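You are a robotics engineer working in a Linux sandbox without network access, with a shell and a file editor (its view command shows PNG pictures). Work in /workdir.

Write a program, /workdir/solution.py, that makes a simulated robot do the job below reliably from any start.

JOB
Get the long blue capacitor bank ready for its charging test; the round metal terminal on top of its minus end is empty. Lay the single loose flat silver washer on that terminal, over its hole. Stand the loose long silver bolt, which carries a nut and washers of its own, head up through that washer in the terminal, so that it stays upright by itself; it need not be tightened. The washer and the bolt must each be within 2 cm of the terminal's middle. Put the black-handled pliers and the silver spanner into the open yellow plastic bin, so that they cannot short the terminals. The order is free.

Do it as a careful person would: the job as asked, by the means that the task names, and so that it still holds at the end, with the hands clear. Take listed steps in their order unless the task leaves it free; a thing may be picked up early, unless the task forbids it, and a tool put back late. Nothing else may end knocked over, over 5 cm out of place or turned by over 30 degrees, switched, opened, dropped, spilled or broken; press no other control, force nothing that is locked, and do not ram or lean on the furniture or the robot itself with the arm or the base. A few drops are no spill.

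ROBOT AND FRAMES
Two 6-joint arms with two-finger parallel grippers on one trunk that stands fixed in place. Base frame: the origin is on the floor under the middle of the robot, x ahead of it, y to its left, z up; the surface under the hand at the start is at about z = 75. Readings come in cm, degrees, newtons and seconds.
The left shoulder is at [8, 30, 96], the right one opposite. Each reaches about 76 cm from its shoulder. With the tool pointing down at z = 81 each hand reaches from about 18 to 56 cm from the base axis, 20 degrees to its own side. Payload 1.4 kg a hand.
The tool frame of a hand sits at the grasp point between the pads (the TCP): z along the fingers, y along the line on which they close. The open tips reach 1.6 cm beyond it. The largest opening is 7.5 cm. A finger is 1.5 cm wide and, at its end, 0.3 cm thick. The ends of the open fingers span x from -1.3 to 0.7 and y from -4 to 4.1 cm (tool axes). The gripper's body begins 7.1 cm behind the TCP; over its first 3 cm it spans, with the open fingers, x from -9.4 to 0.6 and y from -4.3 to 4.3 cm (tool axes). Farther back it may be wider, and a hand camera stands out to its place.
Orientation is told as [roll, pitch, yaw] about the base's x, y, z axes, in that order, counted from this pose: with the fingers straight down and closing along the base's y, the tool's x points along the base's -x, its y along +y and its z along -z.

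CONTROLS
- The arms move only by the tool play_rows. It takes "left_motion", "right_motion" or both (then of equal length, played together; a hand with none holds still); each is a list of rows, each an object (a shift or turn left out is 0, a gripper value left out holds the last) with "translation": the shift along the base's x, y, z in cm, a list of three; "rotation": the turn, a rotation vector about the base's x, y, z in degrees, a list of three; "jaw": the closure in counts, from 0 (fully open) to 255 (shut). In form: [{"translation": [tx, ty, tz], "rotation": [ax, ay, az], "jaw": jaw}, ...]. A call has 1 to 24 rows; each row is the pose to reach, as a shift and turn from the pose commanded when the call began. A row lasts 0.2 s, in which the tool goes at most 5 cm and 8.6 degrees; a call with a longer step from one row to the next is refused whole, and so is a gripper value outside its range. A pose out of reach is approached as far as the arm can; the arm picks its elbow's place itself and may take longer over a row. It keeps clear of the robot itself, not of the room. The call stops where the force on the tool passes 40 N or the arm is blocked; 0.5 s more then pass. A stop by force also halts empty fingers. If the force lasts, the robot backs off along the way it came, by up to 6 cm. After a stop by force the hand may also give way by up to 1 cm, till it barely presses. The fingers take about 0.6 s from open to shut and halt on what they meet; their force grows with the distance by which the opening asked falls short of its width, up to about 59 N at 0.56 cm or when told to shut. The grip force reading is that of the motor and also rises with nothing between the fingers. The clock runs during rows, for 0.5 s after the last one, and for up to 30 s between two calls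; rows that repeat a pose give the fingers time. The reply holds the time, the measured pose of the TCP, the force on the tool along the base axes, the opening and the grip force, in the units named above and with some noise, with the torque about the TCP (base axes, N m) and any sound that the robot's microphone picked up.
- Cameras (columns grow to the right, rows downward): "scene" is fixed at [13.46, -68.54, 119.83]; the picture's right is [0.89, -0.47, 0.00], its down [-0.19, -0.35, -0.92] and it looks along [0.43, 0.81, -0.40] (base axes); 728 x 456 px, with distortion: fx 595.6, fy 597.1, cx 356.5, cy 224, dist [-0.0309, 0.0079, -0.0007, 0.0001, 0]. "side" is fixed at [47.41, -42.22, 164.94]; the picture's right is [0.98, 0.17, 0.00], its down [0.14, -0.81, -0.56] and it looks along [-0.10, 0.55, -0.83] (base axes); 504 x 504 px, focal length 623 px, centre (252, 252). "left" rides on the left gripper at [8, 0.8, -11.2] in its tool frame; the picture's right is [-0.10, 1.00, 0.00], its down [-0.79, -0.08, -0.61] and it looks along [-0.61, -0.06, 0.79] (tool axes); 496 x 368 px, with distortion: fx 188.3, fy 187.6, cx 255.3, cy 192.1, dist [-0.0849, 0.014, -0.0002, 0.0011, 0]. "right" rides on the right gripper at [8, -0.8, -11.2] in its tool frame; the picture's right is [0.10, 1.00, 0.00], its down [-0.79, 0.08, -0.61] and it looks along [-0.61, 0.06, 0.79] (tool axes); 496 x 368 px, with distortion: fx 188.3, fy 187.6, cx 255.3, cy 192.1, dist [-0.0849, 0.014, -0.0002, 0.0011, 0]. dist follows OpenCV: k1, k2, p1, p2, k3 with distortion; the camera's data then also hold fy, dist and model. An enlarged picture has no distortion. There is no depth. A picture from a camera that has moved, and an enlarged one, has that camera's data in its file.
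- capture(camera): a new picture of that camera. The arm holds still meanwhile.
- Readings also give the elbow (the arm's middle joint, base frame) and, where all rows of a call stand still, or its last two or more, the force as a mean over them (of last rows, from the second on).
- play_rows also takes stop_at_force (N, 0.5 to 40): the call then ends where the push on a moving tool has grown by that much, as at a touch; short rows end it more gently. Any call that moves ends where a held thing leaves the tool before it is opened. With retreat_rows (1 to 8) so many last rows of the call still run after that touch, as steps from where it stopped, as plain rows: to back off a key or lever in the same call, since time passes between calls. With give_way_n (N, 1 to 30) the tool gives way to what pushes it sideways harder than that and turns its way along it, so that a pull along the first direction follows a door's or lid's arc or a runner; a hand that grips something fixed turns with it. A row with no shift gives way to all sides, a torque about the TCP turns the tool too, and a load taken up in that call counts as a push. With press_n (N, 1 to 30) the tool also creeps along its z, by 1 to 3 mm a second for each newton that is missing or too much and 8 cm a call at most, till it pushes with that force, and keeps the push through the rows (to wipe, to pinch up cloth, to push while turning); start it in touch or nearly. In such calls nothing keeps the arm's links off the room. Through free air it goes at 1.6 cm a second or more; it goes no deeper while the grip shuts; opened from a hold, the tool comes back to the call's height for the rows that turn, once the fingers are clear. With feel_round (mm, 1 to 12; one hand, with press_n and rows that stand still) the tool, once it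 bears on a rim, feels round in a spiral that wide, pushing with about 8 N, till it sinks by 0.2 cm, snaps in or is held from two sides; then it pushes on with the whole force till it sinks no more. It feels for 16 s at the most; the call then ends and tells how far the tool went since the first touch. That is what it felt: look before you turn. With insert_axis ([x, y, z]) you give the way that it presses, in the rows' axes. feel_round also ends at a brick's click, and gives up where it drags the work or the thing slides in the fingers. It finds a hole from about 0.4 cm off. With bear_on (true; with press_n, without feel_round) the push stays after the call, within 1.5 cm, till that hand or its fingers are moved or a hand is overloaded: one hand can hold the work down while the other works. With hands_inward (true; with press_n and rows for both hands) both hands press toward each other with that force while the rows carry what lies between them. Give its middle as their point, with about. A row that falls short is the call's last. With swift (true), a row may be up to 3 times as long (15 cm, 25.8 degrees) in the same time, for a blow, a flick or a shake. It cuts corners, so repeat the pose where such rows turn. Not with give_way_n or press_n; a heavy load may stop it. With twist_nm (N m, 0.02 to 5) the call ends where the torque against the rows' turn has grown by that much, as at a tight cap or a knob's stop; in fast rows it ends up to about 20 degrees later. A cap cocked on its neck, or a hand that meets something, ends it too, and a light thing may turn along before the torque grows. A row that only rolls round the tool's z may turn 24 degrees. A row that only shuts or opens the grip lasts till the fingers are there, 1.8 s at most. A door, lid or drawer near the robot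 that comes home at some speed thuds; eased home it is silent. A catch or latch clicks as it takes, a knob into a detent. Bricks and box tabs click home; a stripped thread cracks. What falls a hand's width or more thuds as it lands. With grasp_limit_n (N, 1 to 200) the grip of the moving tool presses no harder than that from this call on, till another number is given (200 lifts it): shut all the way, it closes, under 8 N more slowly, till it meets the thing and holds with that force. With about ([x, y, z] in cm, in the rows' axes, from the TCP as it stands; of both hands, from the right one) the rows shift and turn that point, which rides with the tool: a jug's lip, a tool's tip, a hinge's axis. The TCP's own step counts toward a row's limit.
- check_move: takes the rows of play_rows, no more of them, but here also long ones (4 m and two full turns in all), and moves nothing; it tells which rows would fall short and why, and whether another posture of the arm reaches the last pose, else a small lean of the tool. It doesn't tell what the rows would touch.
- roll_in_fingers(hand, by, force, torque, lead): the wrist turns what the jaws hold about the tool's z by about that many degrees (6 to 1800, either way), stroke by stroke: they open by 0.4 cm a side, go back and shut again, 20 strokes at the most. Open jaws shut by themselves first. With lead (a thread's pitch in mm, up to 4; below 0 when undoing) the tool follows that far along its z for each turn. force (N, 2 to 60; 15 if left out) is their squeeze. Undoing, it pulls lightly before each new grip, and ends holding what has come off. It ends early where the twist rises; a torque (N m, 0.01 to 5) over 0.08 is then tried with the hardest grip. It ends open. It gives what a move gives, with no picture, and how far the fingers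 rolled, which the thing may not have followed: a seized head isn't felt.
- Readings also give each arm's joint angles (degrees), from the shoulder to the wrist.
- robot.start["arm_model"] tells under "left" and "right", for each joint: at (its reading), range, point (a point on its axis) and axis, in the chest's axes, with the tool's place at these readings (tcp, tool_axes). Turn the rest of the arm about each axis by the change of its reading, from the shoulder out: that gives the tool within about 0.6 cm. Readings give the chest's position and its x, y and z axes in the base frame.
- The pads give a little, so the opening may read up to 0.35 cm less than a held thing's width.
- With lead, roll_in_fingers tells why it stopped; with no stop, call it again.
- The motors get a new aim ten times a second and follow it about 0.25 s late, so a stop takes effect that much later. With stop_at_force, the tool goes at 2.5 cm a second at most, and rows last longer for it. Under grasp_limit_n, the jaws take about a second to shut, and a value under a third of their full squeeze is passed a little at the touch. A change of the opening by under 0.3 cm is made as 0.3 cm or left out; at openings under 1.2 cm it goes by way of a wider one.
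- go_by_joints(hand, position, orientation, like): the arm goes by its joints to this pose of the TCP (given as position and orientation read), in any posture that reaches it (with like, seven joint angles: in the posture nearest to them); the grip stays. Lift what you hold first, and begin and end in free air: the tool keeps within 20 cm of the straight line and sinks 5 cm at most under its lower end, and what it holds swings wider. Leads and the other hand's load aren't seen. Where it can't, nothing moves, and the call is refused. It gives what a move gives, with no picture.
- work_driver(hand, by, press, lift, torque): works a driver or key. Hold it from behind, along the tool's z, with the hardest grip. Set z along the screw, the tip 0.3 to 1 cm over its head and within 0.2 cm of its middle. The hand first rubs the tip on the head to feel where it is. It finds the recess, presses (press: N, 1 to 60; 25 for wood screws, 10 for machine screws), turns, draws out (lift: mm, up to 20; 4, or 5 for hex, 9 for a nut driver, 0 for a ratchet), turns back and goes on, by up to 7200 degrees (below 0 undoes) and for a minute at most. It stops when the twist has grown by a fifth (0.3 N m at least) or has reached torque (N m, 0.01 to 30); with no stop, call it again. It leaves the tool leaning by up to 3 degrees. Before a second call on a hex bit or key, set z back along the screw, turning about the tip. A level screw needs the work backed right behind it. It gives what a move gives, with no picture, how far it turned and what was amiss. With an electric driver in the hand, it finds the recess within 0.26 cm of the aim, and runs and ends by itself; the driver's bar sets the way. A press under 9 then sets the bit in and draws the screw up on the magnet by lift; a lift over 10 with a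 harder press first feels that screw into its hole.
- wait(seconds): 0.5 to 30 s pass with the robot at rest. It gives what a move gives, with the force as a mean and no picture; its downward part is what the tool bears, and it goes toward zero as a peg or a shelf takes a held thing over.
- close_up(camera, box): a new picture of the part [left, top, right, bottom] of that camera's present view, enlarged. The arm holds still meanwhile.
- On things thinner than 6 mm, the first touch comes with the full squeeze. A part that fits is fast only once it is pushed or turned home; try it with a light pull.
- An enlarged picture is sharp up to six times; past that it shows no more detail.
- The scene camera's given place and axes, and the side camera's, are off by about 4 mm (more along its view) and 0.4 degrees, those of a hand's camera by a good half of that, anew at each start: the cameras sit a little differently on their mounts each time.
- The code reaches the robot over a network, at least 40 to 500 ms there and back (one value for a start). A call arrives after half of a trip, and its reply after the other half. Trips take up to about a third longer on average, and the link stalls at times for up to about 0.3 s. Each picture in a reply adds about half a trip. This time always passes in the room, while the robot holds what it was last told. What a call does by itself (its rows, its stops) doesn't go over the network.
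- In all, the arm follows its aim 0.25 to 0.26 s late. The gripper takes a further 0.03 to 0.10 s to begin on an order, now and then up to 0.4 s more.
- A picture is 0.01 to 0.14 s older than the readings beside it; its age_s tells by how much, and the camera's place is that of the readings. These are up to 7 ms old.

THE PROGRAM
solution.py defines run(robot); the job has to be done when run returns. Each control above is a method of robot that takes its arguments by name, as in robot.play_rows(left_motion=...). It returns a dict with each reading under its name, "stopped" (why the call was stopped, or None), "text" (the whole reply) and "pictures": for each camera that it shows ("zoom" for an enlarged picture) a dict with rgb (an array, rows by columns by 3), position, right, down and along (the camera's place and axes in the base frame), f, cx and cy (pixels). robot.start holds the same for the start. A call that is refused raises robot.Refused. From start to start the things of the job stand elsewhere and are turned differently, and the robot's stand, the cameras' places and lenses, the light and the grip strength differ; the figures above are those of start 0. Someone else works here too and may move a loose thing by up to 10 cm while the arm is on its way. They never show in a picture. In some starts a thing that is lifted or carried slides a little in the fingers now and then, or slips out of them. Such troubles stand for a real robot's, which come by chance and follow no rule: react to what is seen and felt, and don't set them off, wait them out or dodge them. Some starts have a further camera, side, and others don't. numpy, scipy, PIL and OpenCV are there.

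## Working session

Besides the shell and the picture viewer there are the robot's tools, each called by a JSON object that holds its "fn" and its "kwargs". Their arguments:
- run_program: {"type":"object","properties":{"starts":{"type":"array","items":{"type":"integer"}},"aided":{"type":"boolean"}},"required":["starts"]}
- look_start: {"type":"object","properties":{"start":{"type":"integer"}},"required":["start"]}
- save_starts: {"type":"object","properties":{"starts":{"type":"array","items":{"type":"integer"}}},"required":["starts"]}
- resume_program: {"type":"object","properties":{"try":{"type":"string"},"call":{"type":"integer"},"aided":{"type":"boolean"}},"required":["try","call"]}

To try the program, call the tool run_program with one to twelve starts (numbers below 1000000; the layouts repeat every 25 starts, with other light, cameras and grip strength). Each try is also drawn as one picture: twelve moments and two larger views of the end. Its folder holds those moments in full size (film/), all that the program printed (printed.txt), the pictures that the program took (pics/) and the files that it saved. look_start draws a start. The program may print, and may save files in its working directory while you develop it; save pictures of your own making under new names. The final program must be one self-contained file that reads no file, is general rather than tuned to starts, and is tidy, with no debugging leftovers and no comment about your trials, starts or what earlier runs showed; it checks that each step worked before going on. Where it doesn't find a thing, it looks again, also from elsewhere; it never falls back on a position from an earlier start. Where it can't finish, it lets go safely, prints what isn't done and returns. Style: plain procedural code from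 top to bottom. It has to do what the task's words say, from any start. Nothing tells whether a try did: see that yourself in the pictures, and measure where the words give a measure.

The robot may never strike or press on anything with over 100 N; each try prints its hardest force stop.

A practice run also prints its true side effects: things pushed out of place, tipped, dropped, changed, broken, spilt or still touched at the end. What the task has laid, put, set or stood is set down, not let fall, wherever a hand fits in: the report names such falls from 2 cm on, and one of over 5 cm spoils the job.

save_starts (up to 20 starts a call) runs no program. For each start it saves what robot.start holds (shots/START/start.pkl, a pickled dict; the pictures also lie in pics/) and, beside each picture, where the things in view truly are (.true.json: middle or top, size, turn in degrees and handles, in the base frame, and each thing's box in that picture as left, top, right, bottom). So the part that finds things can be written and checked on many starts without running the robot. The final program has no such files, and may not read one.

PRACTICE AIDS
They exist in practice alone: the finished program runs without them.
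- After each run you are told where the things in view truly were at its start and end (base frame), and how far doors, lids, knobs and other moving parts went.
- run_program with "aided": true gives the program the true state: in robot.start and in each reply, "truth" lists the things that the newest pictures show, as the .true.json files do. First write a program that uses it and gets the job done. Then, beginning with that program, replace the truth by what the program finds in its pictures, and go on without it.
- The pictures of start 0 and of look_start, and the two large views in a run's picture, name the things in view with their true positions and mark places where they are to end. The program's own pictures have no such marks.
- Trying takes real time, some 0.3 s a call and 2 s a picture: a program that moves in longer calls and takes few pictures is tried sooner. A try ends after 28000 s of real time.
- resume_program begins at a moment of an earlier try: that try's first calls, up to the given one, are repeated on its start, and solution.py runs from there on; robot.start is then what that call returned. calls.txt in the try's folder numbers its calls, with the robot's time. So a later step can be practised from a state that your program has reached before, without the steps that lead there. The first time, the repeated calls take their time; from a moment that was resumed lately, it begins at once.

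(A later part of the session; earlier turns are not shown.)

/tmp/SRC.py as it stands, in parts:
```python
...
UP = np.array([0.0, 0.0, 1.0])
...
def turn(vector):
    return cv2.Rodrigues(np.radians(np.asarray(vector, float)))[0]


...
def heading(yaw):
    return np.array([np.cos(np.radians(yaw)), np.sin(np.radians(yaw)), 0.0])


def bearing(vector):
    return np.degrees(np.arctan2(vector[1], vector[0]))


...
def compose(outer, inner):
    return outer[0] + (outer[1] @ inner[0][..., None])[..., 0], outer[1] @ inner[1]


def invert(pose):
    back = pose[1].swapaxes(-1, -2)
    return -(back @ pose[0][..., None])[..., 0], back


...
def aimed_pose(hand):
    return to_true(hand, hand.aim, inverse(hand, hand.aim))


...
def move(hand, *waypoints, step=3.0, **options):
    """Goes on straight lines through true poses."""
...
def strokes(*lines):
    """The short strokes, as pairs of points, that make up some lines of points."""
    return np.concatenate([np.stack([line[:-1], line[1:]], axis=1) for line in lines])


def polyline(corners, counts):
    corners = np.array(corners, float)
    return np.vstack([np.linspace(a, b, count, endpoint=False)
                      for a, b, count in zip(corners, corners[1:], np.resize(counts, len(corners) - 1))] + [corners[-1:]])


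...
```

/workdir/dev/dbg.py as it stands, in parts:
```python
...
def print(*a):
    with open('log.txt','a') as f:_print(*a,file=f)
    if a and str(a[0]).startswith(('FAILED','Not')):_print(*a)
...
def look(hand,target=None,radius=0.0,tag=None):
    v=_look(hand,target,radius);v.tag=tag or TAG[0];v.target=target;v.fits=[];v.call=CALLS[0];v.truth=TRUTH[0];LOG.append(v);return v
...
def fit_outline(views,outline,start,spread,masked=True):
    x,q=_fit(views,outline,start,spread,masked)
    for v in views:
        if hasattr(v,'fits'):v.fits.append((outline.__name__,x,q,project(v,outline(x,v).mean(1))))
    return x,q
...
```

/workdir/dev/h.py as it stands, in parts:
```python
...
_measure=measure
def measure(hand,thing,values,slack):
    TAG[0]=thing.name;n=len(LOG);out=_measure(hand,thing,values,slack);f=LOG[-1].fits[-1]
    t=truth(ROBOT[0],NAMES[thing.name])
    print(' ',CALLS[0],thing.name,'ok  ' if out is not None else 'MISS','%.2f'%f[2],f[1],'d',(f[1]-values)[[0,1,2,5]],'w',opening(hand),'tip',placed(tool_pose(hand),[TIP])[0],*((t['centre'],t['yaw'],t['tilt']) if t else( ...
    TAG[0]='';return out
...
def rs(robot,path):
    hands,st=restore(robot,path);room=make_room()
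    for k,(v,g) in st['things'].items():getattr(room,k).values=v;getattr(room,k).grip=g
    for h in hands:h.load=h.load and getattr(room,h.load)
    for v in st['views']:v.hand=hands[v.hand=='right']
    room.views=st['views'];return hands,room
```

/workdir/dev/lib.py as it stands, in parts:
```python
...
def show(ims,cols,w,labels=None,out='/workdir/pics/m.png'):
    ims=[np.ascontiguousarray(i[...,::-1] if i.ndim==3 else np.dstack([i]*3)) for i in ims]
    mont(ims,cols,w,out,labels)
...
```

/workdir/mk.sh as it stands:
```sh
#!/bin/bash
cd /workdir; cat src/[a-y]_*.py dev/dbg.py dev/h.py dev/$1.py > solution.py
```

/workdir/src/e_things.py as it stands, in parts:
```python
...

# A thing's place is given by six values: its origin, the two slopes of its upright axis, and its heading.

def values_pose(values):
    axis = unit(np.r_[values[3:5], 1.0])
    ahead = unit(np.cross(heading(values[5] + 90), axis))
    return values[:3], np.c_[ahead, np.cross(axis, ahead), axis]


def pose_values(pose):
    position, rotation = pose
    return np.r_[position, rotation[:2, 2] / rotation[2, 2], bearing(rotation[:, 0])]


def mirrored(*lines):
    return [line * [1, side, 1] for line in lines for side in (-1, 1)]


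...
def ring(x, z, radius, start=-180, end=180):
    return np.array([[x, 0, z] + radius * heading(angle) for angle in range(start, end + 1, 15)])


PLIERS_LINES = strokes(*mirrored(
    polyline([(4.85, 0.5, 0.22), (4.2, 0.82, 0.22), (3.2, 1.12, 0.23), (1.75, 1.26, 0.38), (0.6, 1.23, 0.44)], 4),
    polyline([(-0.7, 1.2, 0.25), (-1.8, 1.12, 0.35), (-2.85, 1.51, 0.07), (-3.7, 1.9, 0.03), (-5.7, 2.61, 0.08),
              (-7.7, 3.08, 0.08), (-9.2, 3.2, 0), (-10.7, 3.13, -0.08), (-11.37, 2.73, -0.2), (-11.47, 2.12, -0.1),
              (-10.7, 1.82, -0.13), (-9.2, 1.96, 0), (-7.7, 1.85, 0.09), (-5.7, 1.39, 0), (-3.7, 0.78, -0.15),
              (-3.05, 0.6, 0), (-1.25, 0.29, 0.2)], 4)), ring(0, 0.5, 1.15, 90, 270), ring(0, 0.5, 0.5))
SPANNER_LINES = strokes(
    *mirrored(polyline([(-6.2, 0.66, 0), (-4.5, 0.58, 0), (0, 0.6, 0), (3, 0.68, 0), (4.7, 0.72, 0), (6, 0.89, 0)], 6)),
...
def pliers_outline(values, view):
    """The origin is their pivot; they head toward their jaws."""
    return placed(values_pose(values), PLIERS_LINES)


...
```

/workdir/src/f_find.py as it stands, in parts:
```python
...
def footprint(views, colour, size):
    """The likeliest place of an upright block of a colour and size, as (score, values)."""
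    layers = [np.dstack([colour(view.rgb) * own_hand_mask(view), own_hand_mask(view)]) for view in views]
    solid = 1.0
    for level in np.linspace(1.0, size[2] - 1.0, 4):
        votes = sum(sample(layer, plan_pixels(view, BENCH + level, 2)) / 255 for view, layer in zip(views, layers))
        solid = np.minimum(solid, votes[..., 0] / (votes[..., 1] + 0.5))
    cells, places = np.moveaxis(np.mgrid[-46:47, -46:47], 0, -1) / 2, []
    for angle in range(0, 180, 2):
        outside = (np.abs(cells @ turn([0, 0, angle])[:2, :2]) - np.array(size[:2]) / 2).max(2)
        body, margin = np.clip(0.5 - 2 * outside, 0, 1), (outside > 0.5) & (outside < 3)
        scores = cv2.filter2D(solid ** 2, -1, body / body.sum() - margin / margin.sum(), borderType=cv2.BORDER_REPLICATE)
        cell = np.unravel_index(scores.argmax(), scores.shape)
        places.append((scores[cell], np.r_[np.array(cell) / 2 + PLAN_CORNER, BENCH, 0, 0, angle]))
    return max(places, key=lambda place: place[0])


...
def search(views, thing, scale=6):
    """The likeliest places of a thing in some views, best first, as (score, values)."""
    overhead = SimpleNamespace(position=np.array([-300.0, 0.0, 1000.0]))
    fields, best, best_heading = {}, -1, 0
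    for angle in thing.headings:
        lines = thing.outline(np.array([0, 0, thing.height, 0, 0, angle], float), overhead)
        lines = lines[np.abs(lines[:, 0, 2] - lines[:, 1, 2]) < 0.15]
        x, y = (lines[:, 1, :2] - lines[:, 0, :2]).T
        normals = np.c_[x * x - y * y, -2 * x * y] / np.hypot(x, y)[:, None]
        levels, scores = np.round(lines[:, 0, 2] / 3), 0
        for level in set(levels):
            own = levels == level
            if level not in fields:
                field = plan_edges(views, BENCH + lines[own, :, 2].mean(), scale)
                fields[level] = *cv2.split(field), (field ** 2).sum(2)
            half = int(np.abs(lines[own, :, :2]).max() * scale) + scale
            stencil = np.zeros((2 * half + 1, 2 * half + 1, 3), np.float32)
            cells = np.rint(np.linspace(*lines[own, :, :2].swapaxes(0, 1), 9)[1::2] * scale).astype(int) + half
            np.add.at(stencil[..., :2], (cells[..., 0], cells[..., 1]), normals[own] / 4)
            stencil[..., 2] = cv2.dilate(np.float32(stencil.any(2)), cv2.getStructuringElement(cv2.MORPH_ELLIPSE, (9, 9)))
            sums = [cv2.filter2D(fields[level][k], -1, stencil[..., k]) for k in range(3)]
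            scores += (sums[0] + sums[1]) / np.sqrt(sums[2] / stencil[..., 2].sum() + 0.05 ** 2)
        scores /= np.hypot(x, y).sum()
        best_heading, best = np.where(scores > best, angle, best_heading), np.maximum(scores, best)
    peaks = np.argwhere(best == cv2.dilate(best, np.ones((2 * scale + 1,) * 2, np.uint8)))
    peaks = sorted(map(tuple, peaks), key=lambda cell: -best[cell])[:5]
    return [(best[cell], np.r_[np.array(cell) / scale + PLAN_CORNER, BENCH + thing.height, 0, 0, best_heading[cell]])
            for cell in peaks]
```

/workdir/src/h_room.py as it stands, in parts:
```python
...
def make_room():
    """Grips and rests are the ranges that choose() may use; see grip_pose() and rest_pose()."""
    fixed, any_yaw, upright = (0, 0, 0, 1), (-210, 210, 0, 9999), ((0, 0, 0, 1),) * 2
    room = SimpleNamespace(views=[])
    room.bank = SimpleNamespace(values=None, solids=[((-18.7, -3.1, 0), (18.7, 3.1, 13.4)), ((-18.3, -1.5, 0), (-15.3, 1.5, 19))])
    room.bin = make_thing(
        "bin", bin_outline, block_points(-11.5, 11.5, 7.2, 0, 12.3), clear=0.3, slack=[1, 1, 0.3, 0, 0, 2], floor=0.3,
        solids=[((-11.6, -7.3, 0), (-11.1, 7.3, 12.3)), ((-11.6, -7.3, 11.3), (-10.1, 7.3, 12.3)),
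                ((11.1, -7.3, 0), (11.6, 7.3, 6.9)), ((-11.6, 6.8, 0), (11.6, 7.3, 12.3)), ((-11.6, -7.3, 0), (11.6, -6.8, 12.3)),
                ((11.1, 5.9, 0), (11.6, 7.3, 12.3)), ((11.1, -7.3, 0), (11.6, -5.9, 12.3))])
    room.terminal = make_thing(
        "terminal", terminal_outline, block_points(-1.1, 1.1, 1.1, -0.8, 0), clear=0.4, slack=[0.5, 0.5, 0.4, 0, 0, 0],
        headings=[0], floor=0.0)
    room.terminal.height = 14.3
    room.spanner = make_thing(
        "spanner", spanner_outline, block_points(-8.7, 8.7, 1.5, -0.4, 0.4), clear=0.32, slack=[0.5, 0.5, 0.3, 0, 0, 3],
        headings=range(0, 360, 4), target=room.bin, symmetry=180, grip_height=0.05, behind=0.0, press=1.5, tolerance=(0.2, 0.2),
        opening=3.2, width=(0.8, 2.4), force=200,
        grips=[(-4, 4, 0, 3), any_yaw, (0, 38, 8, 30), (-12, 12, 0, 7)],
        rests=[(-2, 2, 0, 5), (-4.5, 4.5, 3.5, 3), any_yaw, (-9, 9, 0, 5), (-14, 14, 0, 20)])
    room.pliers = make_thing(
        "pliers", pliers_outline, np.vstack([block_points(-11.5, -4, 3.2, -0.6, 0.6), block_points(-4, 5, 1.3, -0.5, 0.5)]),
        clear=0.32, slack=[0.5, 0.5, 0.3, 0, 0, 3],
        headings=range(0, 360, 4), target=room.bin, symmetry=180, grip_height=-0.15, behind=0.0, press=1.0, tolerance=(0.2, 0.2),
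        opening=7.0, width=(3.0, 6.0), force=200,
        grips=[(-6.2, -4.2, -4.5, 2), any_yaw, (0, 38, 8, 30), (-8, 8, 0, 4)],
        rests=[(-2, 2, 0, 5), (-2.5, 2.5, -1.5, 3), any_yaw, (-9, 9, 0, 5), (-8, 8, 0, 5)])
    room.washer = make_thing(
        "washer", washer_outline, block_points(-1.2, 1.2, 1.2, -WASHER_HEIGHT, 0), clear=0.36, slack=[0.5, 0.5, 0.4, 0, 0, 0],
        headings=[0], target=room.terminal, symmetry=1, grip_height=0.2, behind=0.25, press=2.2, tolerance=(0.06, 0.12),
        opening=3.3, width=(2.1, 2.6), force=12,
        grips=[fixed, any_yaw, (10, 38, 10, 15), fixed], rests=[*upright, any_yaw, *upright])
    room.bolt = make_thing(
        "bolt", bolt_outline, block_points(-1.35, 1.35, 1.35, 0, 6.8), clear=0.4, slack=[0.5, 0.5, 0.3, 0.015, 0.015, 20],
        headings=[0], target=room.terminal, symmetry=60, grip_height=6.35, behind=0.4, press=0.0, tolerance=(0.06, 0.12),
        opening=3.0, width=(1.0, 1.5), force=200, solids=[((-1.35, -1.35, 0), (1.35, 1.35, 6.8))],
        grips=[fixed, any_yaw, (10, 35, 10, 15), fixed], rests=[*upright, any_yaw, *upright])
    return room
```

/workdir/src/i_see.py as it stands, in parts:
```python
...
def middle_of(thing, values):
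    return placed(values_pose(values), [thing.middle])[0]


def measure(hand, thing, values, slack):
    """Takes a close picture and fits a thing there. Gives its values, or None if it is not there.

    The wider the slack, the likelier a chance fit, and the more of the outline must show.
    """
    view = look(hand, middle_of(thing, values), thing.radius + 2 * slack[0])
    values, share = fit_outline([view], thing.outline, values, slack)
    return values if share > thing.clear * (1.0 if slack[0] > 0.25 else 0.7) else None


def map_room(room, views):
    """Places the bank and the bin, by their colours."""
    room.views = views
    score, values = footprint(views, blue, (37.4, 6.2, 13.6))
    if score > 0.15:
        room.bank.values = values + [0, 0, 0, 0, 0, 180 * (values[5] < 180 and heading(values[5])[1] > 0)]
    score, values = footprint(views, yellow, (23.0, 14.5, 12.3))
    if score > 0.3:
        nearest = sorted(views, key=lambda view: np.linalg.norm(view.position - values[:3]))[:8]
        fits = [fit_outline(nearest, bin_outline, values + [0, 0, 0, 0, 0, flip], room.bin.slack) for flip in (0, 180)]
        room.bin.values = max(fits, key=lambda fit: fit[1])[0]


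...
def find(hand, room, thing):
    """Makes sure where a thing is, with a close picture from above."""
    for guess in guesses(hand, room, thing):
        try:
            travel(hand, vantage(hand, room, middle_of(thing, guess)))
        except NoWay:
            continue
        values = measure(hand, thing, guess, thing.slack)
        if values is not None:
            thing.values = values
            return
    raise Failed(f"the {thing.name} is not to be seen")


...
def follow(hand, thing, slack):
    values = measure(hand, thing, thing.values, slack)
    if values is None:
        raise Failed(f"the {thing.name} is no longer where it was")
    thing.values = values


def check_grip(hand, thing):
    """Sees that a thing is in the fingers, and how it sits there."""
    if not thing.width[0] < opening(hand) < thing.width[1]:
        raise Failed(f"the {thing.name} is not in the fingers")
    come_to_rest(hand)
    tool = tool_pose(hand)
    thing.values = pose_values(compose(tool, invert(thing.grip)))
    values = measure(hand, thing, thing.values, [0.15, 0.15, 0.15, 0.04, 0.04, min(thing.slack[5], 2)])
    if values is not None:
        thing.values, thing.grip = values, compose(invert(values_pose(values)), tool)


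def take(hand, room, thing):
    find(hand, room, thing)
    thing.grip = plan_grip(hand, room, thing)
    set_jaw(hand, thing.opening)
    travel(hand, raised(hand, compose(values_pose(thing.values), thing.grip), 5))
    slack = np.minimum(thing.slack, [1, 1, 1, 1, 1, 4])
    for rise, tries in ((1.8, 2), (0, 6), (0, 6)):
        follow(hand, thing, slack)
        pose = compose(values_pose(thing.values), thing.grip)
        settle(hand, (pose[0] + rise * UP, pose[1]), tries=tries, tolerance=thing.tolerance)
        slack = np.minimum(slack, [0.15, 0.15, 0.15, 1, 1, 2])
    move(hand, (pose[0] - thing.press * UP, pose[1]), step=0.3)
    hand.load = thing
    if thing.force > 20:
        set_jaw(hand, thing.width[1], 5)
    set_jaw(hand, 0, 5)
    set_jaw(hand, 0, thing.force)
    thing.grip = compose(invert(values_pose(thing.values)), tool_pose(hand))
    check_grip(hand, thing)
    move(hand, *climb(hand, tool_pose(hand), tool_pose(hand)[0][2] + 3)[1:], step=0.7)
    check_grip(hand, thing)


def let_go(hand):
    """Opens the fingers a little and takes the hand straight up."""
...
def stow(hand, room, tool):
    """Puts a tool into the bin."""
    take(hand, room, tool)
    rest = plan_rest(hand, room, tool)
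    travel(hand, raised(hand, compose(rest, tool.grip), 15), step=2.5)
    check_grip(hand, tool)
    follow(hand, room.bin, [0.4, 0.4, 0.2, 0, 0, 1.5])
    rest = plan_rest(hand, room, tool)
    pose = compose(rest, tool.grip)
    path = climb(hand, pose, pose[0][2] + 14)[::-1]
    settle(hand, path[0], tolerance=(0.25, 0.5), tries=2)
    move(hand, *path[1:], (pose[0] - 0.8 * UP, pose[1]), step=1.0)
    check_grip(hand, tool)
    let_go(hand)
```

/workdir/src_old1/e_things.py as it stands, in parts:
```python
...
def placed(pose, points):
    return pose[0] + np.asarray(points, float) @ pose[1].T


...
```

```bash
cd /workdir; cat runs/023_start0/log.txt runs/023_start3/log.txt | sed 's/  */ /g'
```

```text
matches [717, 642]
bank [ 43.5 35.5 75. 0. 0. 278. ] bin [53.8 -8.15 74.52 0. 0. 1. ]
checkpoint mapped call 77
 80 spanner ok 0.40 [ 36.08 -8.74 74.62 0. 0. 268.92] d [ 0.25 0.1 -0.78 0.92] w 7.5 tip [ 33.61 -10.5 97.42] [36.0, -9.0, 75.4] -90.0 1
 plan [ 2.2 179.4 13.2 1.1 -0.8 1.5 -180.9 -2.6 -3.9] 1.3
 84 spanner ok 0.40 [ 35.74 -8.56 75.16 0. 0. 269.59] d [-0.35 0.18 0.54 0.67] w 3.18 tip [ 36.32 -10.73 80.25] [36.0, -9.0, 75.4] -90.0 1
 88 spanner ok 0.30 [ 35.66 -8.54 75.31 0. 0. 269.44] d [-0.08 0.03 0.15 -0.15] w 3.18 tip [ 35.72 -10.75 76.99] [36.0, -9.0, 75.4] -90.0 1
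 93 spanner ok 0.27 [ 35.67 -8.6 75.39 0. 0. 269.63] d [ 0.01 -0.06 0.08 0.19] w 3.18 tip [ 35.64 -10.75 75.35] [36.0, -9.0, 75.4] -90.0 1
 101 spanner ok 0.26 [ 35.55 -8.84 75.48 -0. -0. -88.29] d [-0.12 -0.24 0.09 2.11] w 1.29 tip [ 35.77 -10.58 75.01] [36.1, -9.0, 75.4] -90.0 1
 105 spanner ok 0.41 [ 35.44 -9.11 77.94 0.03 0.01 -90.24] d [ 0.37 0.02 0.04 -2.09] w 1.29 tip [ 35.3 -10.85 77.45] [35.6, -9.3, 77.7] -90.0 1
 plan [ -0.9 2. 177.1 -2.1 -7.8] 2.6
 111 spanner ok 0.40 [ 52.16 -6.17 89.47 -0. -0.09 178.38] d [-0.08 0.07 0.04 -0.25] w 1.29 tip [50.49 -6.02 88.93] [52.0, -6.1, 89.5] 179.0 7
 113 bin ok 0.45 [53.65 -8.17 74.73 0. 0. 1.31] d [-0.15 -0.02 0.2 0.32] w 1.29 tip [50.5 -6.02 88.95] [53.9, -8.2, 81.2] 91.0 0
 plan [ -1.5 2.2 174.5 0.7 -6.1] 2.8
 119 spanner MISS 0.06 [ 52.05 -5.8 76.05 -0.05 -0.11 177.99] d [-0.04 0.03 -0.01 1.91] w 1.29 tip [50.45 -5.59 75.53] [52.2, -5.8, 76.2] 177.0 8
 125 pliers ok 0.53 [37.96 13.26 76.24 0. 0. 77.82] d [-0.04 -0.41 0.64 -2.18] w 2.58 tip [33.68 5.35 96.83] [38.8, 10.1, 75.6] 81.0 0
 plan [-4.9 70.1 16.9 -0.7 -1.8 -0.3 -1.3 -0.6 -1.1] 2.3
 129 pliers ok 0.58 [38.33 13.38 75.86 0. 0. 78.92] d [ 0.37 0.12 -0.38 1.1 ] w 7.05 tip [36.95 8.76 82.17] [38.8, 10.1, 75.6] 81.0 0
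 134 pliers ok 0.47 [38.31 13.39 75.85 0. 0. 79. ] d [-0.02 0.01 -0.01 0.08] w 7.05 tip [37.42 8.6 77.66] [38.8, 10.1, 75.6] 81.0 0
 140 pliers ok 0.35 [38.26 13.43 75.87 0. 0. 79. ] d [-0.05 0.03 0.02 0. ] w 7.05 tip [37.3 8.61 75.79] [38.8, 10.1, 75.6] 81.0 0
FAILED the pliers is not in the fingers
 151 pliers ok 0.39 [38.25 12.56 75.17 0. 0. 80.4 ] d [-0.01 -0.87 -0.7 1.4 ] w 4.25 tip [33.99 5.16 96.99] [38.5, 8.7, 75.6] 78.0 0
 plan [-4.9 70.1 16.9 -0.7 -1.8 -0.3 -1.3 -0.6 -1.1] 2.3
 156 pliers ok 0.38 [38.37 13.19 73.91 0. 0. 78.19] d [ 0.12 0.64 -1.27 -2.21] w 6.95 tip [37.61 8.13 80.92] [38.5, 8.7, 75.6] 78.0 0
 160 pliers ok 0.26 [38.14 13.55 74.41 0. 0. 78.9 ] d [-0.23 0.36 0.5 0.71] w 6.95 tip [37.41 8.39 75.62] [38.5, 8.7, 75.6] 78.0 0
 169 pliers ok 0.26 [38.1 13.57 74.42 0. 0. 78.82] d [-0.04 0.02 0.02 -0.08] w 6.95 tip [37.47 8.75 75.13] [38.5, 8.7, 75.6] 78.0 0
FAILED the pliers is not in the fingers
 186 pliers ok 0.44 [38.05 12.69 73.7 0. 0. 76.37] d [-0.05 -0.88 -0.72 -2.45] w 4.24 tip [33.74 5.25 97.03] [37.8, 8.4, 75.6] 77.0 0
 plan [-4.9 70.1 16.9 -0.7 -1.8 -0.3 -1.3 -0.6 -1.1] 2.3
 190 pliers MISS 0.30 [37.83 12.95 74.17 0. 0. 77.21] d [-0.22 0.26 0.47 0.84] w 7.04 tip [37.1 8.27 79.15] [37.8, 8.4, 75.6] 77.0 0
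FAILED the pliers is no longer where it was
checkpoint tools call 194
matches [691, 772]
bank [ 49. 35.5 75. 0. 0. 276. ] bin [ 58.01 -12.02 74.66 0. 0. 179.8 ]
checkpoint mapped call 78
 81 spanner ok 0.50 [38.13 -9.88 75.32 0. 0. 83.22] d [-0.03 0.45 -0.08 -0.78] w 7.5 tip [ 36.49 -11.49 97.31] [38.2, -10.0, 75.4] 83.0 1
 plan [ -1.6 -84.5 14.5 2.8 0.8 0.7 179.6 0.5 -4.9] 0.5
 85 spanner MISS 0.18 [36.97 -9.04 75.45 0. 0. 89.51] d [-1.16 0.84 0.13 6.29] w 3.16 tip [ 38.12 -11.32 81.07] [42.4, -18.9, 75.4] 85.0 1
FAILED the spanner is no longer where it was
 91 spanner MISS 0.22 [36.87 -9.7 75.15 0. 0. 88.67] d [-1.27 0.18 -0.17 5.45] w 4.46 tip [ 36.22 -10.99 97.47] [42.4, -18.9, 75.4] 85.0 1
 100 spanner ok 0.52 [ 42.6 -19. 75.12 0. 0. 84.11] d [ 0.1 0. -0.28 0.11] w 4.46 tip [ 40.39 -19.46 97.44] [42.4, -18.9, 75.4] 85.0 1
 plan [ 0.2 -83. 21.1 -10.8 0.2 3.3 -179.1 -1.4 -7. ] 2.1
 104 spanner ok 0.39 [ 42.38 -18.72 75.22 0. 0. 85.37] d [-0.22 0.28 0.1 1.25] w 3.16 tip [ 42.7 -18.69 80.68] [42.4, -18.9, 75.4] 85.0 1
 108 spanner ok 0.39 [ 42.51 -18.63 75.31 0. 0. 84.66] d [ 0.13 0.09 0.1 -0.71] w 3.16 tip [ 42.25 -18.54 76.93] [42.4, -18.9, 75.4] 85.0 1
 112 spanner ok 0.44 [ 42.51 -18.69 75.37 0. 0. 84.69] d [ 0. -0.06 0.06 0.03] w 3.16 tip [ 42.62 -18.47 75.41] [42.4, -18.9, 75.4] 85.0 1
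 120 spanner ok 0.47 [ 42.9 -18.43 75.36 -0.01 0.01 80.07] d [ 0.38 0.27 -0.01 -4.62] w 1.24 tip [ 42.89 -18.07 75.08] [42.8, -18.5, 75.4] 81.0 2
 124 spanner ok 0.48 [ 42.18 -18.68 77.32 0.01 0.05 79.64] d [ 0.03 -0.08 -0.19 -0.45] w 1.24 tip [ 42.14 -18.24 77.23] [42.0, -18.8, 77.4] 81.0 1
 plan [ 0.4 2.6 -185.6 -0.5 -1.6] 0.4
 129 spanner ok 0.56 [ 57.52 -14.54 90.99 -0.03 0.04 -5.04] d [0.02 0.12 0.09 0.52] w 1.24 tip [ 57.94 -14.58 90.82] [57.2, -14.5, 91.2] -4.0 4
 131 bin ok 0.51 [ 58.33 -11.95 74.88 0. 0. 179.81] d [0.32 0.07 0.22 0. ] w 1.24 tip [ 57.94 -14.58 90.82] [58.0, -12.0, 81.2] -90.0 0
 plan [ 0.2 2.5 -184. -0.4 -4.1] 0.4
 138 spanner ok 0.53 [ 58.2 -14.34 75.69 0.01 0.04 -4.8 ] d [ 0.05 -0.1 0.04 -0.68] w 1.24 tip [ 58.58 -14.29 75.45] [58.1, -14.0, 76.0] -3.0 2
 145 pliers ok 0.54 [43.13 13.16 76.45 0. 0. 77.38] d [-0.03 -0.34 0.85 -2.62] w 2.54 tip [38.21 5.36 97.01] [43.8, 10.1, 75.6] 81.0 0
 plan [ -6.2 -74.9 13.8 1.6 1.3 -0.6 180.3 -0.1 2.5] 1.0
 149 pliers ok 0.57 [43.57 13.43 76.01 0. 0. 78.7 ] d [ 0.44 0.28 -0.44 1.32] w 7.01 tip [41.73 7.01 81.06] [43.8, 10.1, 75.6] 81.0 0
 154 pliers ok 0.43 [43.49 13.47 75.96 0. 0. 78.8 ] d [-0.09 0.04 -0.05 0.1 ] w 7.01 tip [42.28 7.35 77.77] [43.8, 10.1, 75.6] 81.0 0
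 158 pliers ok 0.37 [43.49 13.47 75.93 0. 0. 78.74] d [ 0. -0. -0.03 -0.06] w 7.01 tip [42.25 7.37 75.9 ] [43.8, 10.1, 75.6] 81.0 0
 166 pliers ok 0.27 [43.65 14.13 75.65 -0.02 -0.12 79.09] d [ 0.16 0.66 -0.28 0.35] w 4.96 tip [42.34 7.45 75.2 ] [43.7, 10.2, 75.6] 80.0 0
 170 pliers ok 0.32 [42.79 13.44 76.27 0.01 -0.08 78.96] d [-0.01 0.12 -0.08 -0.07] w 4.96 tip [41.5 6.63 76.2 ] [42.8, 9.3, 76.3] 80.0 3
 plan [ 1.7 -0.4 -180. 0.8 1.4] 1.0
 175 pliers ok 0.41 [ 59.55 -11.42 90.69 -0.03 -0.04 -0.53] d [-0.08 0.03 -0.16 -0.39] w 4.96 tip [ 52.7 -11.46 90.92] [55.3, -12.4, 91.1] 0.0 5
 177 bin ok 0.39 [ 58.06 -11.77 75.02 0. 0. 180.17] d [-0.27 0.17 0.14 0.37] w 4.96 tip [ 52.7 -11.46 90.92] [58.0, -12.0, 81.2] -90.0 0
 plan [ -0.4 -0.2 179.6 1.3 -0.5] 1.0
 184 pliers ok 0.37 [ 61.62 -11.73 75.38 0.02 -0.13 0.94] d [ 0.32 -0.04 -0.29 1.02] w 4.96 tip [ 54.45 -11.77 76.1 ] [57.3, -12.6, 76.5] 0.0 4
checkpoint tools call 188
```

```bash
cd /workdir; python3 - <<'EOF'
s=open('src/e_things.py').read()
i=s.index('PLIERS_LINES =');j=s.index('SPANNER_LINES =')
s=s[:i]+'''PLIERS_HALF = strokes(
    polyline([(4.85, -0.5, 0.22), (4.2, -0.82, 0.22), (3.2, -1.12, 0.23), (1.75, -1.26, 0.38), (0.6, -1.23, 0.44)], 4),
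    polyline([(-0.7, 1.2, 0.25), (-1.8, 1.12, 0.35), (-2.85, 1.51, 0.07), (-3.7, 1.9, 0.03), (-5.7, 2.61, 0.08),
              (-7.7, 3.08, 0.08), (-9.2, 3.2, 0), (-10.7, 3.13, -0.08), (-11.37, 2.73, -0.2), (-11.47, 2.12, -0.1),
              (-10.7, 1.82, -0.13), (-9.2, 1.96, 0), (-7.7, 1.85, 0.09), (-5.7, 1.39, 0), (-3.7, 0.78, -0.15),
              (-3.05, 0.6, 0), (-1.25, 0.29, 0.2)], 4), ring(0, 0.5, 1.15, 90, 180), ring(0, 0.5, 0.5, 0, 180))
'''+s[j:]
s=s.replace('''    """The origin is their pivot; they head toward their jaws."""
    return placed(values_pose(values), PLIERS_LINES)''','''    """The origin is their pivot; they head toward their jaws."""
    return placed(values_pose(values), np.concatenate(mirrored(PLIERS_HALF @ turn([0, 0, values[6] / 2]).T)))''')
s=s.replace("# A thing's place is given by six values: its origin, the two slopes of its upright axis, and its heading.","# A thing's place is given by seven values: its origin, the two slopes of its upright axis, its heading\n# and, for the pliers, by how much their handles are pressed together.")
s=s.replace('''def pose_values(pose):
    position, rotation = pose
    return np.r_[position, rotation[:2, 2] / rotation[2, 2], bearing(rotation[:, 0])]''','''def pose_values(pose, shut):
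    position, rotation = pose
    return np.r_[position, rotation[:2, 2] / rotation[2, 2], bearing(rotation[:, 0]), shut]''')
open('src/e_things.py','w').write(s)
s=open('src/f_find.py').read()
s=s.replace("BENCH, 0, 0, angle]","BENCH, 0, 0, angle, 0]").replace("np.array([0, 0, thing.height, 0, 0, angle], float)","np.array([0, 0, thing.height, 0, 0, angle, 0], float)").replace("0, 0, best_heading[cell]])","0, 0, best_heading[cell], 0])")
open('src/f_find.py','w').write(s)
s=open('src/h_room.py').read()
s=s.replace("slack=[1, 1, 0.3, 0, 0, 2]","twist=3").replace("slack=[0.5, 0.5, 0.4, 0, 0, 0]","twist=0").replace("slack=[0.5, 0.5, 0.3, 0, 0, 3]","twist=6").replace("slack=[0.5, 0.5, 0.3, 0.015, 0.015, 20]","twist=35")
s=s.replace("width=(3.0, 6.0)","width=(2.0, 6.2)")
open('src/h_room.py','w').write(s)
s=open('src/i_see.py').read()
s=s.replace('''def measure(hand, thing, values, slack):
    """Takes a close picture and fits a thing there. Gives its values, or None if it is not there.

    The wider the slack, the likelier a chance fit, and the more of the outline must show.
    """
    view = look(hand, middle_of(thing, values), thing.radius + 2 * slack[0])
    values, share = fit_outline([view], thing.outline, values, slack)
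    return values if share > thing.clear * (1.0 if slack[0] > 0.25 else 0.7) else None
''','''def spread(thing, slack, tilt=0.0):
    """How far each of a thing's values may be off, when its place may be off by the slack."""
    return [slack, slack, min(slack, 0.3), tilt, tilt, slack * thing.twist, 3.0 * (thing.outline is pliers_outline)]


def measure(hand, thing, values, slack, tilt=0.0, doubt=1.0):
    """Takes a close picture and fits a thing there. Gives its values, or None if too little of it shows."""
    view = look(hand, middle_of(thing, values), thing.radius + 2 * slack)
    values, share = fit_outline([view], thing.outline, values, spread(thing, slack, tilt))
    return values if share > thing.clear * doubt else None
''')
s=s.replace("values + [0, 0, 0, 0, 0, 180 * (values[5] < 180 and heading(values[5])[1] > 0)]","values + [0, 0, 0, 0, 0, 180 * (heading(values[5])[1] > 0), 0]")
s=s.replace("values + [0, 0, 0, 0, 0, flip], room.bin.slack)","values + [0, 0, 0, 0, 0, flip, 0], spread(room.bin, 1.0))")
s=s.replace("measure(hand, thing, guess, thing.slack)","measure(hand, thing, guess, 0.5)")
s=s.replace("values = measure(hand, thing, thing.values, slack)\n    if values is None:","values = measure(hand, thing, thing.values, slack, doubt=0.6 + 0.6 * slack)\n    if values is None:")
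s=s.replace("pose_values(compose(tool, invert(thing.grip)))","pose_values(compose(tool, invert(thing.grip)), thing.values[6])")
s=s.replace("[0.15, 0.15, 0.15, 0.04, 0.04, min(thing.slack[5], 2)])","0.06 * thing.radius, 0.04, doubt=0.8)")
s=s.replace('''    slack = np.minimum(thing.slack, [1, 1, 1, 1, 1, 4])
    for rise, tries in ((1.8, 2), (0, 6), (0, 6)):''','''    for slack, rise, tries in ((0.4, 1.8, 2), (0.15, 0, 6), (0.1, 0, 6)):''')
s=s.replace("        slack = np.minimum(slack, [0.15, 0.15, 0.15, 1, 1, 2])\n","")
s=s.replace("follow(hand, room.bin, [0.4, 0.4, 0.2, 0, 0, 1.5])","follow(hand, room.bin, 0.4)")
open('src/i_see.py','w').write(s)
s=open('dev/h.py').read()
s=s.replace("def measure(hand,thing,values,slack):","def measure(hand,thing,values,*a,**k):").replace("_measure(hand,thing,values,slack)","_measure(hand,thing,values,*a,**k)")
s=s.replace("getattr(room,k).values=v;","getattr(room,k).values=None if v is None else np.r_[v,0][:7];")
open('dev/h.py','w').write(s)
s=open('dev/plantest.py').read()
open('dev/plantest.py','w').write(s)
EOF
cat > dev/f2.py <<'EOF'
def go(robot):
    hands,room=rs(robot,'/workdir/runs/023_start0/mapped.pkl');L,R=hands;P=room.pliers
    for off,force in((-6.2,200),(-7.4,200),(-8.6,200),(-5.2,20),(-6.2,25)):
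        print('=====',off,force);P.grips[0]=(off,off,off,1);P.force=force+.01*(force==20);P.opening=7.5
        try:
            take(R,room,P);p=aimed_pose(R);print('grip',invert(P.grip)[0],R.reading['right_gripper_force'])
            move(R,(p[0]+[0,-6,8],p[1]));move(R,(p[0]+[0,0,4],p[1]));check_grip(R,P);print('grip',invert(P.grip)[0])
            move(R,(p[0]-3.3*UP,p[1]),step=.7)
        except Failed as e:print('FAILED',e)
        let_go(R)
EOF
./mk.sh f2
```

```text
(no output)
```

{"fn": "resume_program", "kwargs": {"try": "023_start0", "call": 77, "aided": true}}

```text
start 0: the program ran to its end; ended at 762 s after 340 calls; force stops 0; side effects: none; picture: runs/024_start0/film.png
truly, at the start (base frame, cm): washer middle [53.0, 10.0, 75.1], turned -90.0 degrees; supercapacitor bank middle [43.5, 34.9, 82.1], turned -82.0 degrees; minus terminal bolt middle [34.0, 25.0, 78.4], turned -90.0 degrees; pliers middle [38.8, 10.1, 75.6], turned 81.0 degrees; parts bin middle [53.9, -8.2, 81.2], turned 91.0 degrees; spanner middle [36.0, -9.0, 75.4], turned -90.0 degrees; minus terminal nut middle [34.0, 25.0, 76.5], turned to 90.0 degrees (shut 0.0, open 12470.0); minus terminal washer middle [34.0, 25.0, 75.8], slid to -0.02 (shut 0.0, open 4.3); marker pen middle [47.0, -34.0, 75.9], turned 7.0 degrees; pen middle [45.0, -41.0, 75.5], turned -6.0 degrees; glass fuse middle [57.0, -23.5, 75.3], turned -65.0 degrees; plus terminal washer middle [41.3, 50.6, 89.4], slid to -0.0 (shut 0.0, open 2.7); plus spring washer middle [41.3, 50.6, 89.6], slid to 0.03 (shut 0.0, open 2.8); plus terminal nut middle [41.3, 50.6, 90.0], turned to 90.0 degrees (shut 0.0, open 7862.0); plus terminal bolt middle [41.3, 50.6, 91.1], turned -82.0 degrees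; pliers handle middle [36.7, 10.3, 75.6], turned to 5.0 degrees (shut 0.0, open 34.0)
truly, at the end (base frame, cm): washer middle [53.0, 10.0, 75.1], turned -90.0 degrees; supercapacitor bank middle [43.5, 34.9, 82.1], turned -82.0 degrees; minus terminal bolt middle [34.0, 25.0, 78.4], turned -90.0 degrees; pliers middle [38.6, 1.7, 76.2], turned 88.0 degrees; parts bin middle [53.9, -8.2, 81.2], turned 91.0 degrees; spanner middle [36.0, -9.0, 75.4], turned -90.0 degrees; pliers handle middle [38.7, 1.8, 78.0], turned to -0.0 degrees (shut 0.0, open 34.0); plus terminal bolt middle [41.3, 50.6, 91.1], turned -82.0 degrees; plus terminal nut middle [41.3, 50.6, 90.0], turned to 90.0 degrees (shut 0.0, open 7862.0); plus spring washer middle [41.3, 50.6, 89.6], slid to 0.03 (shut 0.0, open 2.8); plus terminal washer middle [41.3, 50.6, 89.4], slid to -0.0 (shut 0.0, open 2.7); minus terminal nut middle [34.0, 25.0, 76.5], turned to 90.0 degrees (shut 0.0, open 12470.0); minus terminal washer middle [34.0, 25.0, 75.8], slid to -0.02 (shut 0.0, open 4.3); black alligator clip lever middle [45.2, 4.0, 75.6], turned to -0.0 degrees (shut 0.0, open 38.0); black alligator clip middle [45.9, 4.3, 75.6], turned 138.0 degrees; glass fuse middle [57.0, -23.5, 75.3], turned -65.0 degrees
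truly, parts that move: minus terminal nut turns from 0 (shut) to 12470 (open) degrees: 90 at the start, 90 to 90 on the way, 90 at the end; minus terminal washer slides from 0 (shut) to 43 (open) mm: -0.2 at the start, -0.2 to -0.2 on the way, -0.2 at the end; plus terminal washer slides from 0 (shut) to 27 (open) mm: -0 at the start, -0 to -0 on the way, -0 at the end; plus spring washer slides from 0 (shut) to 28 (open) mm: 0.3 at the start, 0.3 to 0.3 on the way, 0.3 at the end; plus terminal nut turns from 0 (shut) to 7862 (open) degrees: 90 at the start, 90 to 90 on the way, 90 at the end; pliers handle turns from 0 (shut) to 34 (open) degrees: 5 at the start, -0 to 5 on the way, -0 at the end; black alligator clip lever turns from 0 (shut) to 38 (open) degrees: -0 at the start, -0 to -0 on the way, -0 at the end; multimeter range dial turns from 0 (shut) to 180 (open) degrees: 54 at the start, 54 to 54 on the way, 54 at the end
FAILED the right arm stopped: stopped in row 5 (right hand): the held thing left the tool; the commanded pose is now the measured one
FAILED the right arm stopped: out of reach
FAILED the pliers is not to be seen
FAILED the pliers is not to be seen
```

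```bash
cd /workdir; cat runs/024*/log.txt | sed 's/  */ /g' | grep -v ' w 7.[45]'
```

```text
===== -6.2 200
 plan [-6.2 23.7 19.2 -0.1 0.1 0.6 3.4 -2. 3.7] 1.7
 101 pliers ok 0.47 [38.18 13.55 75.71 0.01 -0. 79.68 4.58] d [-0.1 0.17 -0.08 0.86] w 4.99 tip [37.03 7.48 75.1 ] [38.6, 10.2, 75.6] 79.0 0
 105 pliers ok 0.56 [37.31 12.59 76.37 0.07 0.08 79.94 4.52] d [-0.04 -0.02 -0.35 0.14] w 4.99 tip [36.2 6.53 76.38] [37.8, 9.2, 76.4] 80.0 6
grip [-5.42 0.07 3.41] 53.6
 110 pliers MISS 0.18 [36.49 13.52 83.01 0.07 0.03 76.21 10.54] d [-1.37 0.4 0.57 -3.49] w 4.86 tip [36.72 7.07 82.24] [38.0, 8.6, 80.6] 80.0 40
grip [-5.42 0.07 3.41]
===== -7.4 200
 117 pliers MISS 0.26 [36.69 12.18 81.41 0.04 0.06 80. 8.25] d [-1.16 -0.94 -1.03 0.3 ] w 6.01 tip [34.53 6.35 96.89] [38.1, 9.5, 75.6] 86.0 0
 126 pliers ok 0.50 [37.04 12.53 76.3 0. 0. 85.01 4.66] d [-0.3 -0.47 0.7 -2.99] w 6.01 tip [33.73 5.06 96.89] [38.1, 9.5, 75.6] 86.0 0
 plan [ -7.4 -78.4 13.7 0.5 -1. 0.2 0.2 -0.4 1.2] 1.4
 148 pliers ok 0.45 [37.37 12.81 75.75 0.02 -0. 87.04 4.64] d [ 0.09 0.04 -0.06 0.53] w 5.3 tip [36.94 5.59 75.04] [38.2, 9.5, 75.6] 87.0 0
 153 pliers ok 0.58 [36.71 12.09 76.36 0.05 0.1 87.33 4.64] d [-0.03 -0.04 -0.52 0.17] w 5.29 tip [36.3 4.9 76.44] [37.5, 8.7, 76.4] 87.0 7
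grip [-6.56 -0. 3.2 ] 55.6
 call 154 play_rows stopped: stopped in row 5 (right hand): the held thing left the tool; the commanded pose is now the measured one
FAILED the right arm stopped: stopped in row 5 (right hand): the held thing left the tool; the commanded pose is now the measured one
===== -8.6 200
 160 pliers MISS 0.18 [38.18 12.62 76.1 0.05 0.1 85.03 13.52] d [ 1.48 0.52 -0.26 -2.3 ] w 1.3 tip [33.16 4.39 97.63] [38.6, 1.7, 76.2] 88.0 90
 170 pliers MISS 0.27 [38.63 4.26 75.8 0. 0. 89.39 -4.4 ] d [-0.03 -0.74 0.2 1.39] w 1.3 tip [35.16 -1.37 96.87] [38.6, 1.7, 76.2] 88.0 90
 173 pliers MISS 0.28 [38.31 0.59 76.25 0. 0. 90.56 -4.57] d [-0.02 -0.24 0.65 -1.44] w 1.3 tip [35.42 -4.77 96.85] [38.6, 1.7, 76.2] 88.0 90
FAILED the right arm stopped: out of reach
===== -5.2 20
 186 pliers MISS 0.18 [38.31 12.42 76.41 0.05 0.1 84.41 13.53] d [ 1.61 0.33 0.05 -2.91] w 2.6 tip [33.14 5.03 96.36] [38.6, 1.7, 76.2] 88.0 90
 195 pliers MISS 0.25 [38.45 4.98 75.77 0. 0. 85.5 5.75] d [-0.22 -0.19 0.17 -2.5 ] w 2.6 tip [34.94 -0.98 96.72] [38.6, 1.7, 76.2] 88.0 90
 198 pliers MISS 0.15 [31.45 49.76 75.43 0. 0. 95.22 -1.76] d [-0.71 0.09 -0.17 -4.78] w 2.56 tip [28.15 24.54 97.81] [38.6, 1.7, 76.2] 88.0 90
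 207 pliers MISS 0.28 [38.65 4.28 75.9 0. 0. 89.28 -4.39] d [0.32 0.61 0.3 1.28] w 2.6 tip [34.88 -2.08 96.57] [38.6, 1.7, 76.2] 88.0 90
 210 pliers MISS 0.19 [29.31 36.25 75.59 0. 0. 86.55 -1.37] d [-0.19 0.58 -0.01 6.55] w 2.6 tip [24.32 20.6 97.28] [38.6, 1.7, 76.2] 88.0 90
 219 pliers MISS 0.27 [38.46 5.01 75.72 0. 0. 85.86 5.21] d [-0.04 -0.16 0.12 5.86] w 2.6 tip [34.22 -0.95 97.1 ] [38.6, 1.7, 76.2] 88.0 90
 222 pliers MISS 0.15 [ 29.46 18.11 75.67 0. 0. 271.98 4.95] d [1.96 0.27 0.07 3.98] w 2.6 tip [24.52 14.04 97.29] [38.6, 1.7, 76.2] 88.0 90
 231 pliers MISS 0.14 [ 29.22 42.31 74.96 0. 0. 271.64 5.76] d [-0.61 -0.02 -0.64 -8.36] w 2.63 tip [25.1 25.92 98.02] [38.6, 1.7, 76.2] 88.0 90
 234 pliers MISS 0.06 [ 40.27 39.93 75.09 0. 0. 273.78 1.22] d [-0.73 0.1 -0.51 5.78] w 2.6 tip [23.39 27.63 96.87] [38.6, 1.7, 76.2] 88.0 90
 243 pliers MISS 0.27 [38.12 0.74 76.45 0. 0. 90.69 -4.41] d [ 0.12 1.9 0.85 -1.31] w 2.6 tip [35.1 -6.61 96.65] [38.6, 1.7, 76.2] 88.0 90
 246 pliers MISS 0.28 [38.24 1.07 76.04 0. 0. 90.96 -4.77] d [-0.59 -0.76 0.44 -1.04] w 2.6 tip [35.58 -3.94 97.08] [38.6, 1.7, 76.2] 88.0 90
 255 pliers MISS 0.26 [38.29 6.36 75.52 0. 0. 86.78 4.14] d [-0.37 -0.31 -0.08 -1.22] w 2.6 tip [34.89 0.17 97.02] [38.6, 1.7, 76.2] 88.0 90
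 258 pliers MISS 0.27 [38.54 5.32 75.65 0. 0. 85.5 5.04] d [0.04 0.32 0.05 5.5 ] w 2.6 tip [34.43 -0.64 96.61] [38.6, 1.7, 76.2] 88.0 90
 267 pliers MISS 0.22 [ 36.14 -11.28 75.57 0. 0. 259.88 6.61] d [-1.03 -0.44 -0.03 7.88] w 2.6 tip [35.67 -9.2 96.69] [38.6, 1.7, 76.2] 88.0 90
 271 pliers MISS 0.06 [ 40.06 40.42 75.43 0. 0. 272.37 -3.96] d [-0.94 0.25 -0.17 4.37] w 2.6 tip [22.83 27.39 97.19] [38.6, 1.7, 76.2] 88.0 90
 281 pliers MISS 0.18 [ 49.92 -44.3 75.4 0. 0. 349.11 5.3 ] d [ 0.75 -0.46 -0.2 -2.89] w 2.6 tip [ 42.05 -41.88 97.23] [38.6, 1.7, 76.2] 88.0 90
 284 pliers MISS 0.22 [ 36.14 -11.17 75.17 0. 0. 260.36 8.07] d [-0.02 -0.33 -0.43 4.36] w 2.6 tip [34.59 -9.13 96.59] [38.6, 1.7, 76.2] 88.0 90
 293 pliers MISS 0.19 [38.98 -3.55 75.88 0. 0. 88.53 -4.19] d [-1.35 0.62 0.28 4.53] w 2.6 tip [36.98 -8.83 96.48] [38.6, 1.7, 76.2] 88.0 90
 297 pliers MISS 0.18 [ 49.97 -44.23 75.35 0. 0. 349.22 5.18] d [ 0.8 -0.23 -0.25 -2.78] w 2.6 tip [ 41.97 -41.84 96.85] [38.6, 1.7, 76.2] 88.0 90
FAILED the pliers is not to be seen
===== -6.2 25
 303 pliers MISS 0.18 [38.02 12.4 76.47 0.05 0.1 85.06 13.21] d [ 1.31 0.3 0.11 -2.27] w 3.9 tip [32.66 4.67 97.1 ] [38.6, 1.7, 76.2] 88.0 90
 312 pliers MISS 0.27 [38.69 4.22 75.71 0. 0. 89.38 -4.6 ] d [ 0.02 -0.78 0.11 1.38] w 3.9 tip [34.96 -0.85 96.54] [38.6, 1.7, 76.2] 88.0 90
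 315 pliers MISS 0.13 [ 40.56 40.29 75.83 0. 0. 255.05 7.98] d [-0.94 0.46 0.23 -0.95] w 3.87 tip [34.03 22.46 97.24] [38.6, 1.7, 76.2] 88.0 90
 325 pliers MISS 0.10 [19.3 63.08 76. 0. 0. 94.5 -2.68] d [-1.7 1.42 0.4 2.5 ] w 3.98 tip [22.76 28.57 97.59] [38.6, 1.7, 76.2] 88.0 90
 328 pliers MISS 0.27 [38.62 5.69 75.47 0. 0. 85.59 4.93] d [ 0.28 0.35 -0.13 1.59] w 3.9 tip [34.55 -0.55 96.66] [38.6, 1.7, 76.2] 88.0 90
 337 pliers MISS 0.26 [38.46 5.07 75.72 0. 0. 85.62 5.56] d [-0.04 -0.27 0.12 5.62] w 3.9 tip [34.42 -0.71 97.29] [38.6, 1.7, 76.2] 88.0 90
 340 pliers MISS 0.13 [29.23 24.32 75.65 0. 0. 86.94 -2.58] d [-0.11 -0.18 0.05 -1.06] w 3.9 tip [25.68 14.08 97.19] [38.6, 1.7, 76.2] 88.0 90
 349 pliers MISS 0.15 [ 31.09 43.86 75.94 0. 0. 271.42 2.15] d [ 1.43 1.03 0.34 -8.58] w 3.92 tip [24.81 26.25 98.04] [38.6, 1.7, 76.2] 88.0 90
 352 pliers MISS 0.06 [ 40.48 39.94 75.04 0. 0. 272.25 -2.2 ] d [-0.52 0.27 -0.56 4.25] w 3.9 tip [23.65 27.27 97.03] [38.6, 1.7, 76.2] 88.0 90
 361 pliers MISS 0.26 [38.19 0.7 76.23 0. 0. 90.72 -4.62] d [ 0.19 2.37 0.63 -1.28] w 3.9 tip [35.35 -6.75 96.87] [38.6, 1.7, 76.2] 88.0 90
 365 pliers MISS 0.15 [ 28.94 32.41 75.7 0. 0. 280.72 -1.42] d [ 0.77 -0.09 0.1 -7.28] w 3.9 tip [22.27 22.85 96.89] [38.6, 1.7, 76.2] 88.0 90
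 374 pliers MISS 0.27 [38.48 4.42 75.75 0. 0. 89.73 -4.46] d [-0.35 -0.42 0.15 1.73] w 3.9 tip [35.1 -1.58 97.17] [38.6, 1.7, 76.2] 88.0 90
 377 pliers MISS 0.26 [38.35 6.15 75.41 0. 0. 86.73 3.97] d [-0.15 -0.52 -0.19 -1.27] w 3.9 tip [34.92 0.07 97.14] [38.6, 1.7, 76.2] 88.0 90
 386 pliers MISS 0.20 [ 36.08 -11.17 75.7 0. 0. 259.26 6.24] d [-1.09 -0.17 0.1 7.26] w 3.9 tip [35.57 -9.02 96.69] [38.6, 1.7, 76.2] 88.0 90
 389 pliers MISS 0.05 [ 40.34 39.7 75. 0. 0. 273.77 0.89] d [-0.66 -0.63 -0.6 5.77] w 3.9 tip [22.69 27.44 97.51] [38.6, 1.7, 76.2] 88.0 90
 399 pliers MISS 0.17 [ 49.95 -44.27 75.63 0. 0. 353.2 -2.67] d [ 0.28 -0.27 0.03 1.2 ] w 3.9 tip [ 42.39 -41.9 97.19] [38.6, 1.7, 76.2] 88.0 90
 402 pliers MISS 0.22 [ 36.14 -11.09 75.24 0. 0. 260.34 8.14] d [-0.02 -0.43 -0.36 4.34] w 3.9 tip [34.64 -8.99 96.68] [38.6, 1.7, 76.2] 88.0 90
 411 pliers MISS 0.21 [39.13 -3.58 75.36 0. 0. 87.98 -4.56] d [-1.2 0.75 -0.24 3.98] w 3.9 tip [36.68 -9.32 96.85] [38.6, 1.7, 76.2] 88.0 90
 414 pliers MISS 0.23 [39.04 -1.58 75.02 0. 0. 88.81 -4.47] d [-1.29 0.42 -0.58 4.81] w 3.9 tip [36.57 -7.42 97.13] [38.6, 1.7, 76.2] 88.0 90
FAILED the pliers is not to be seen
```

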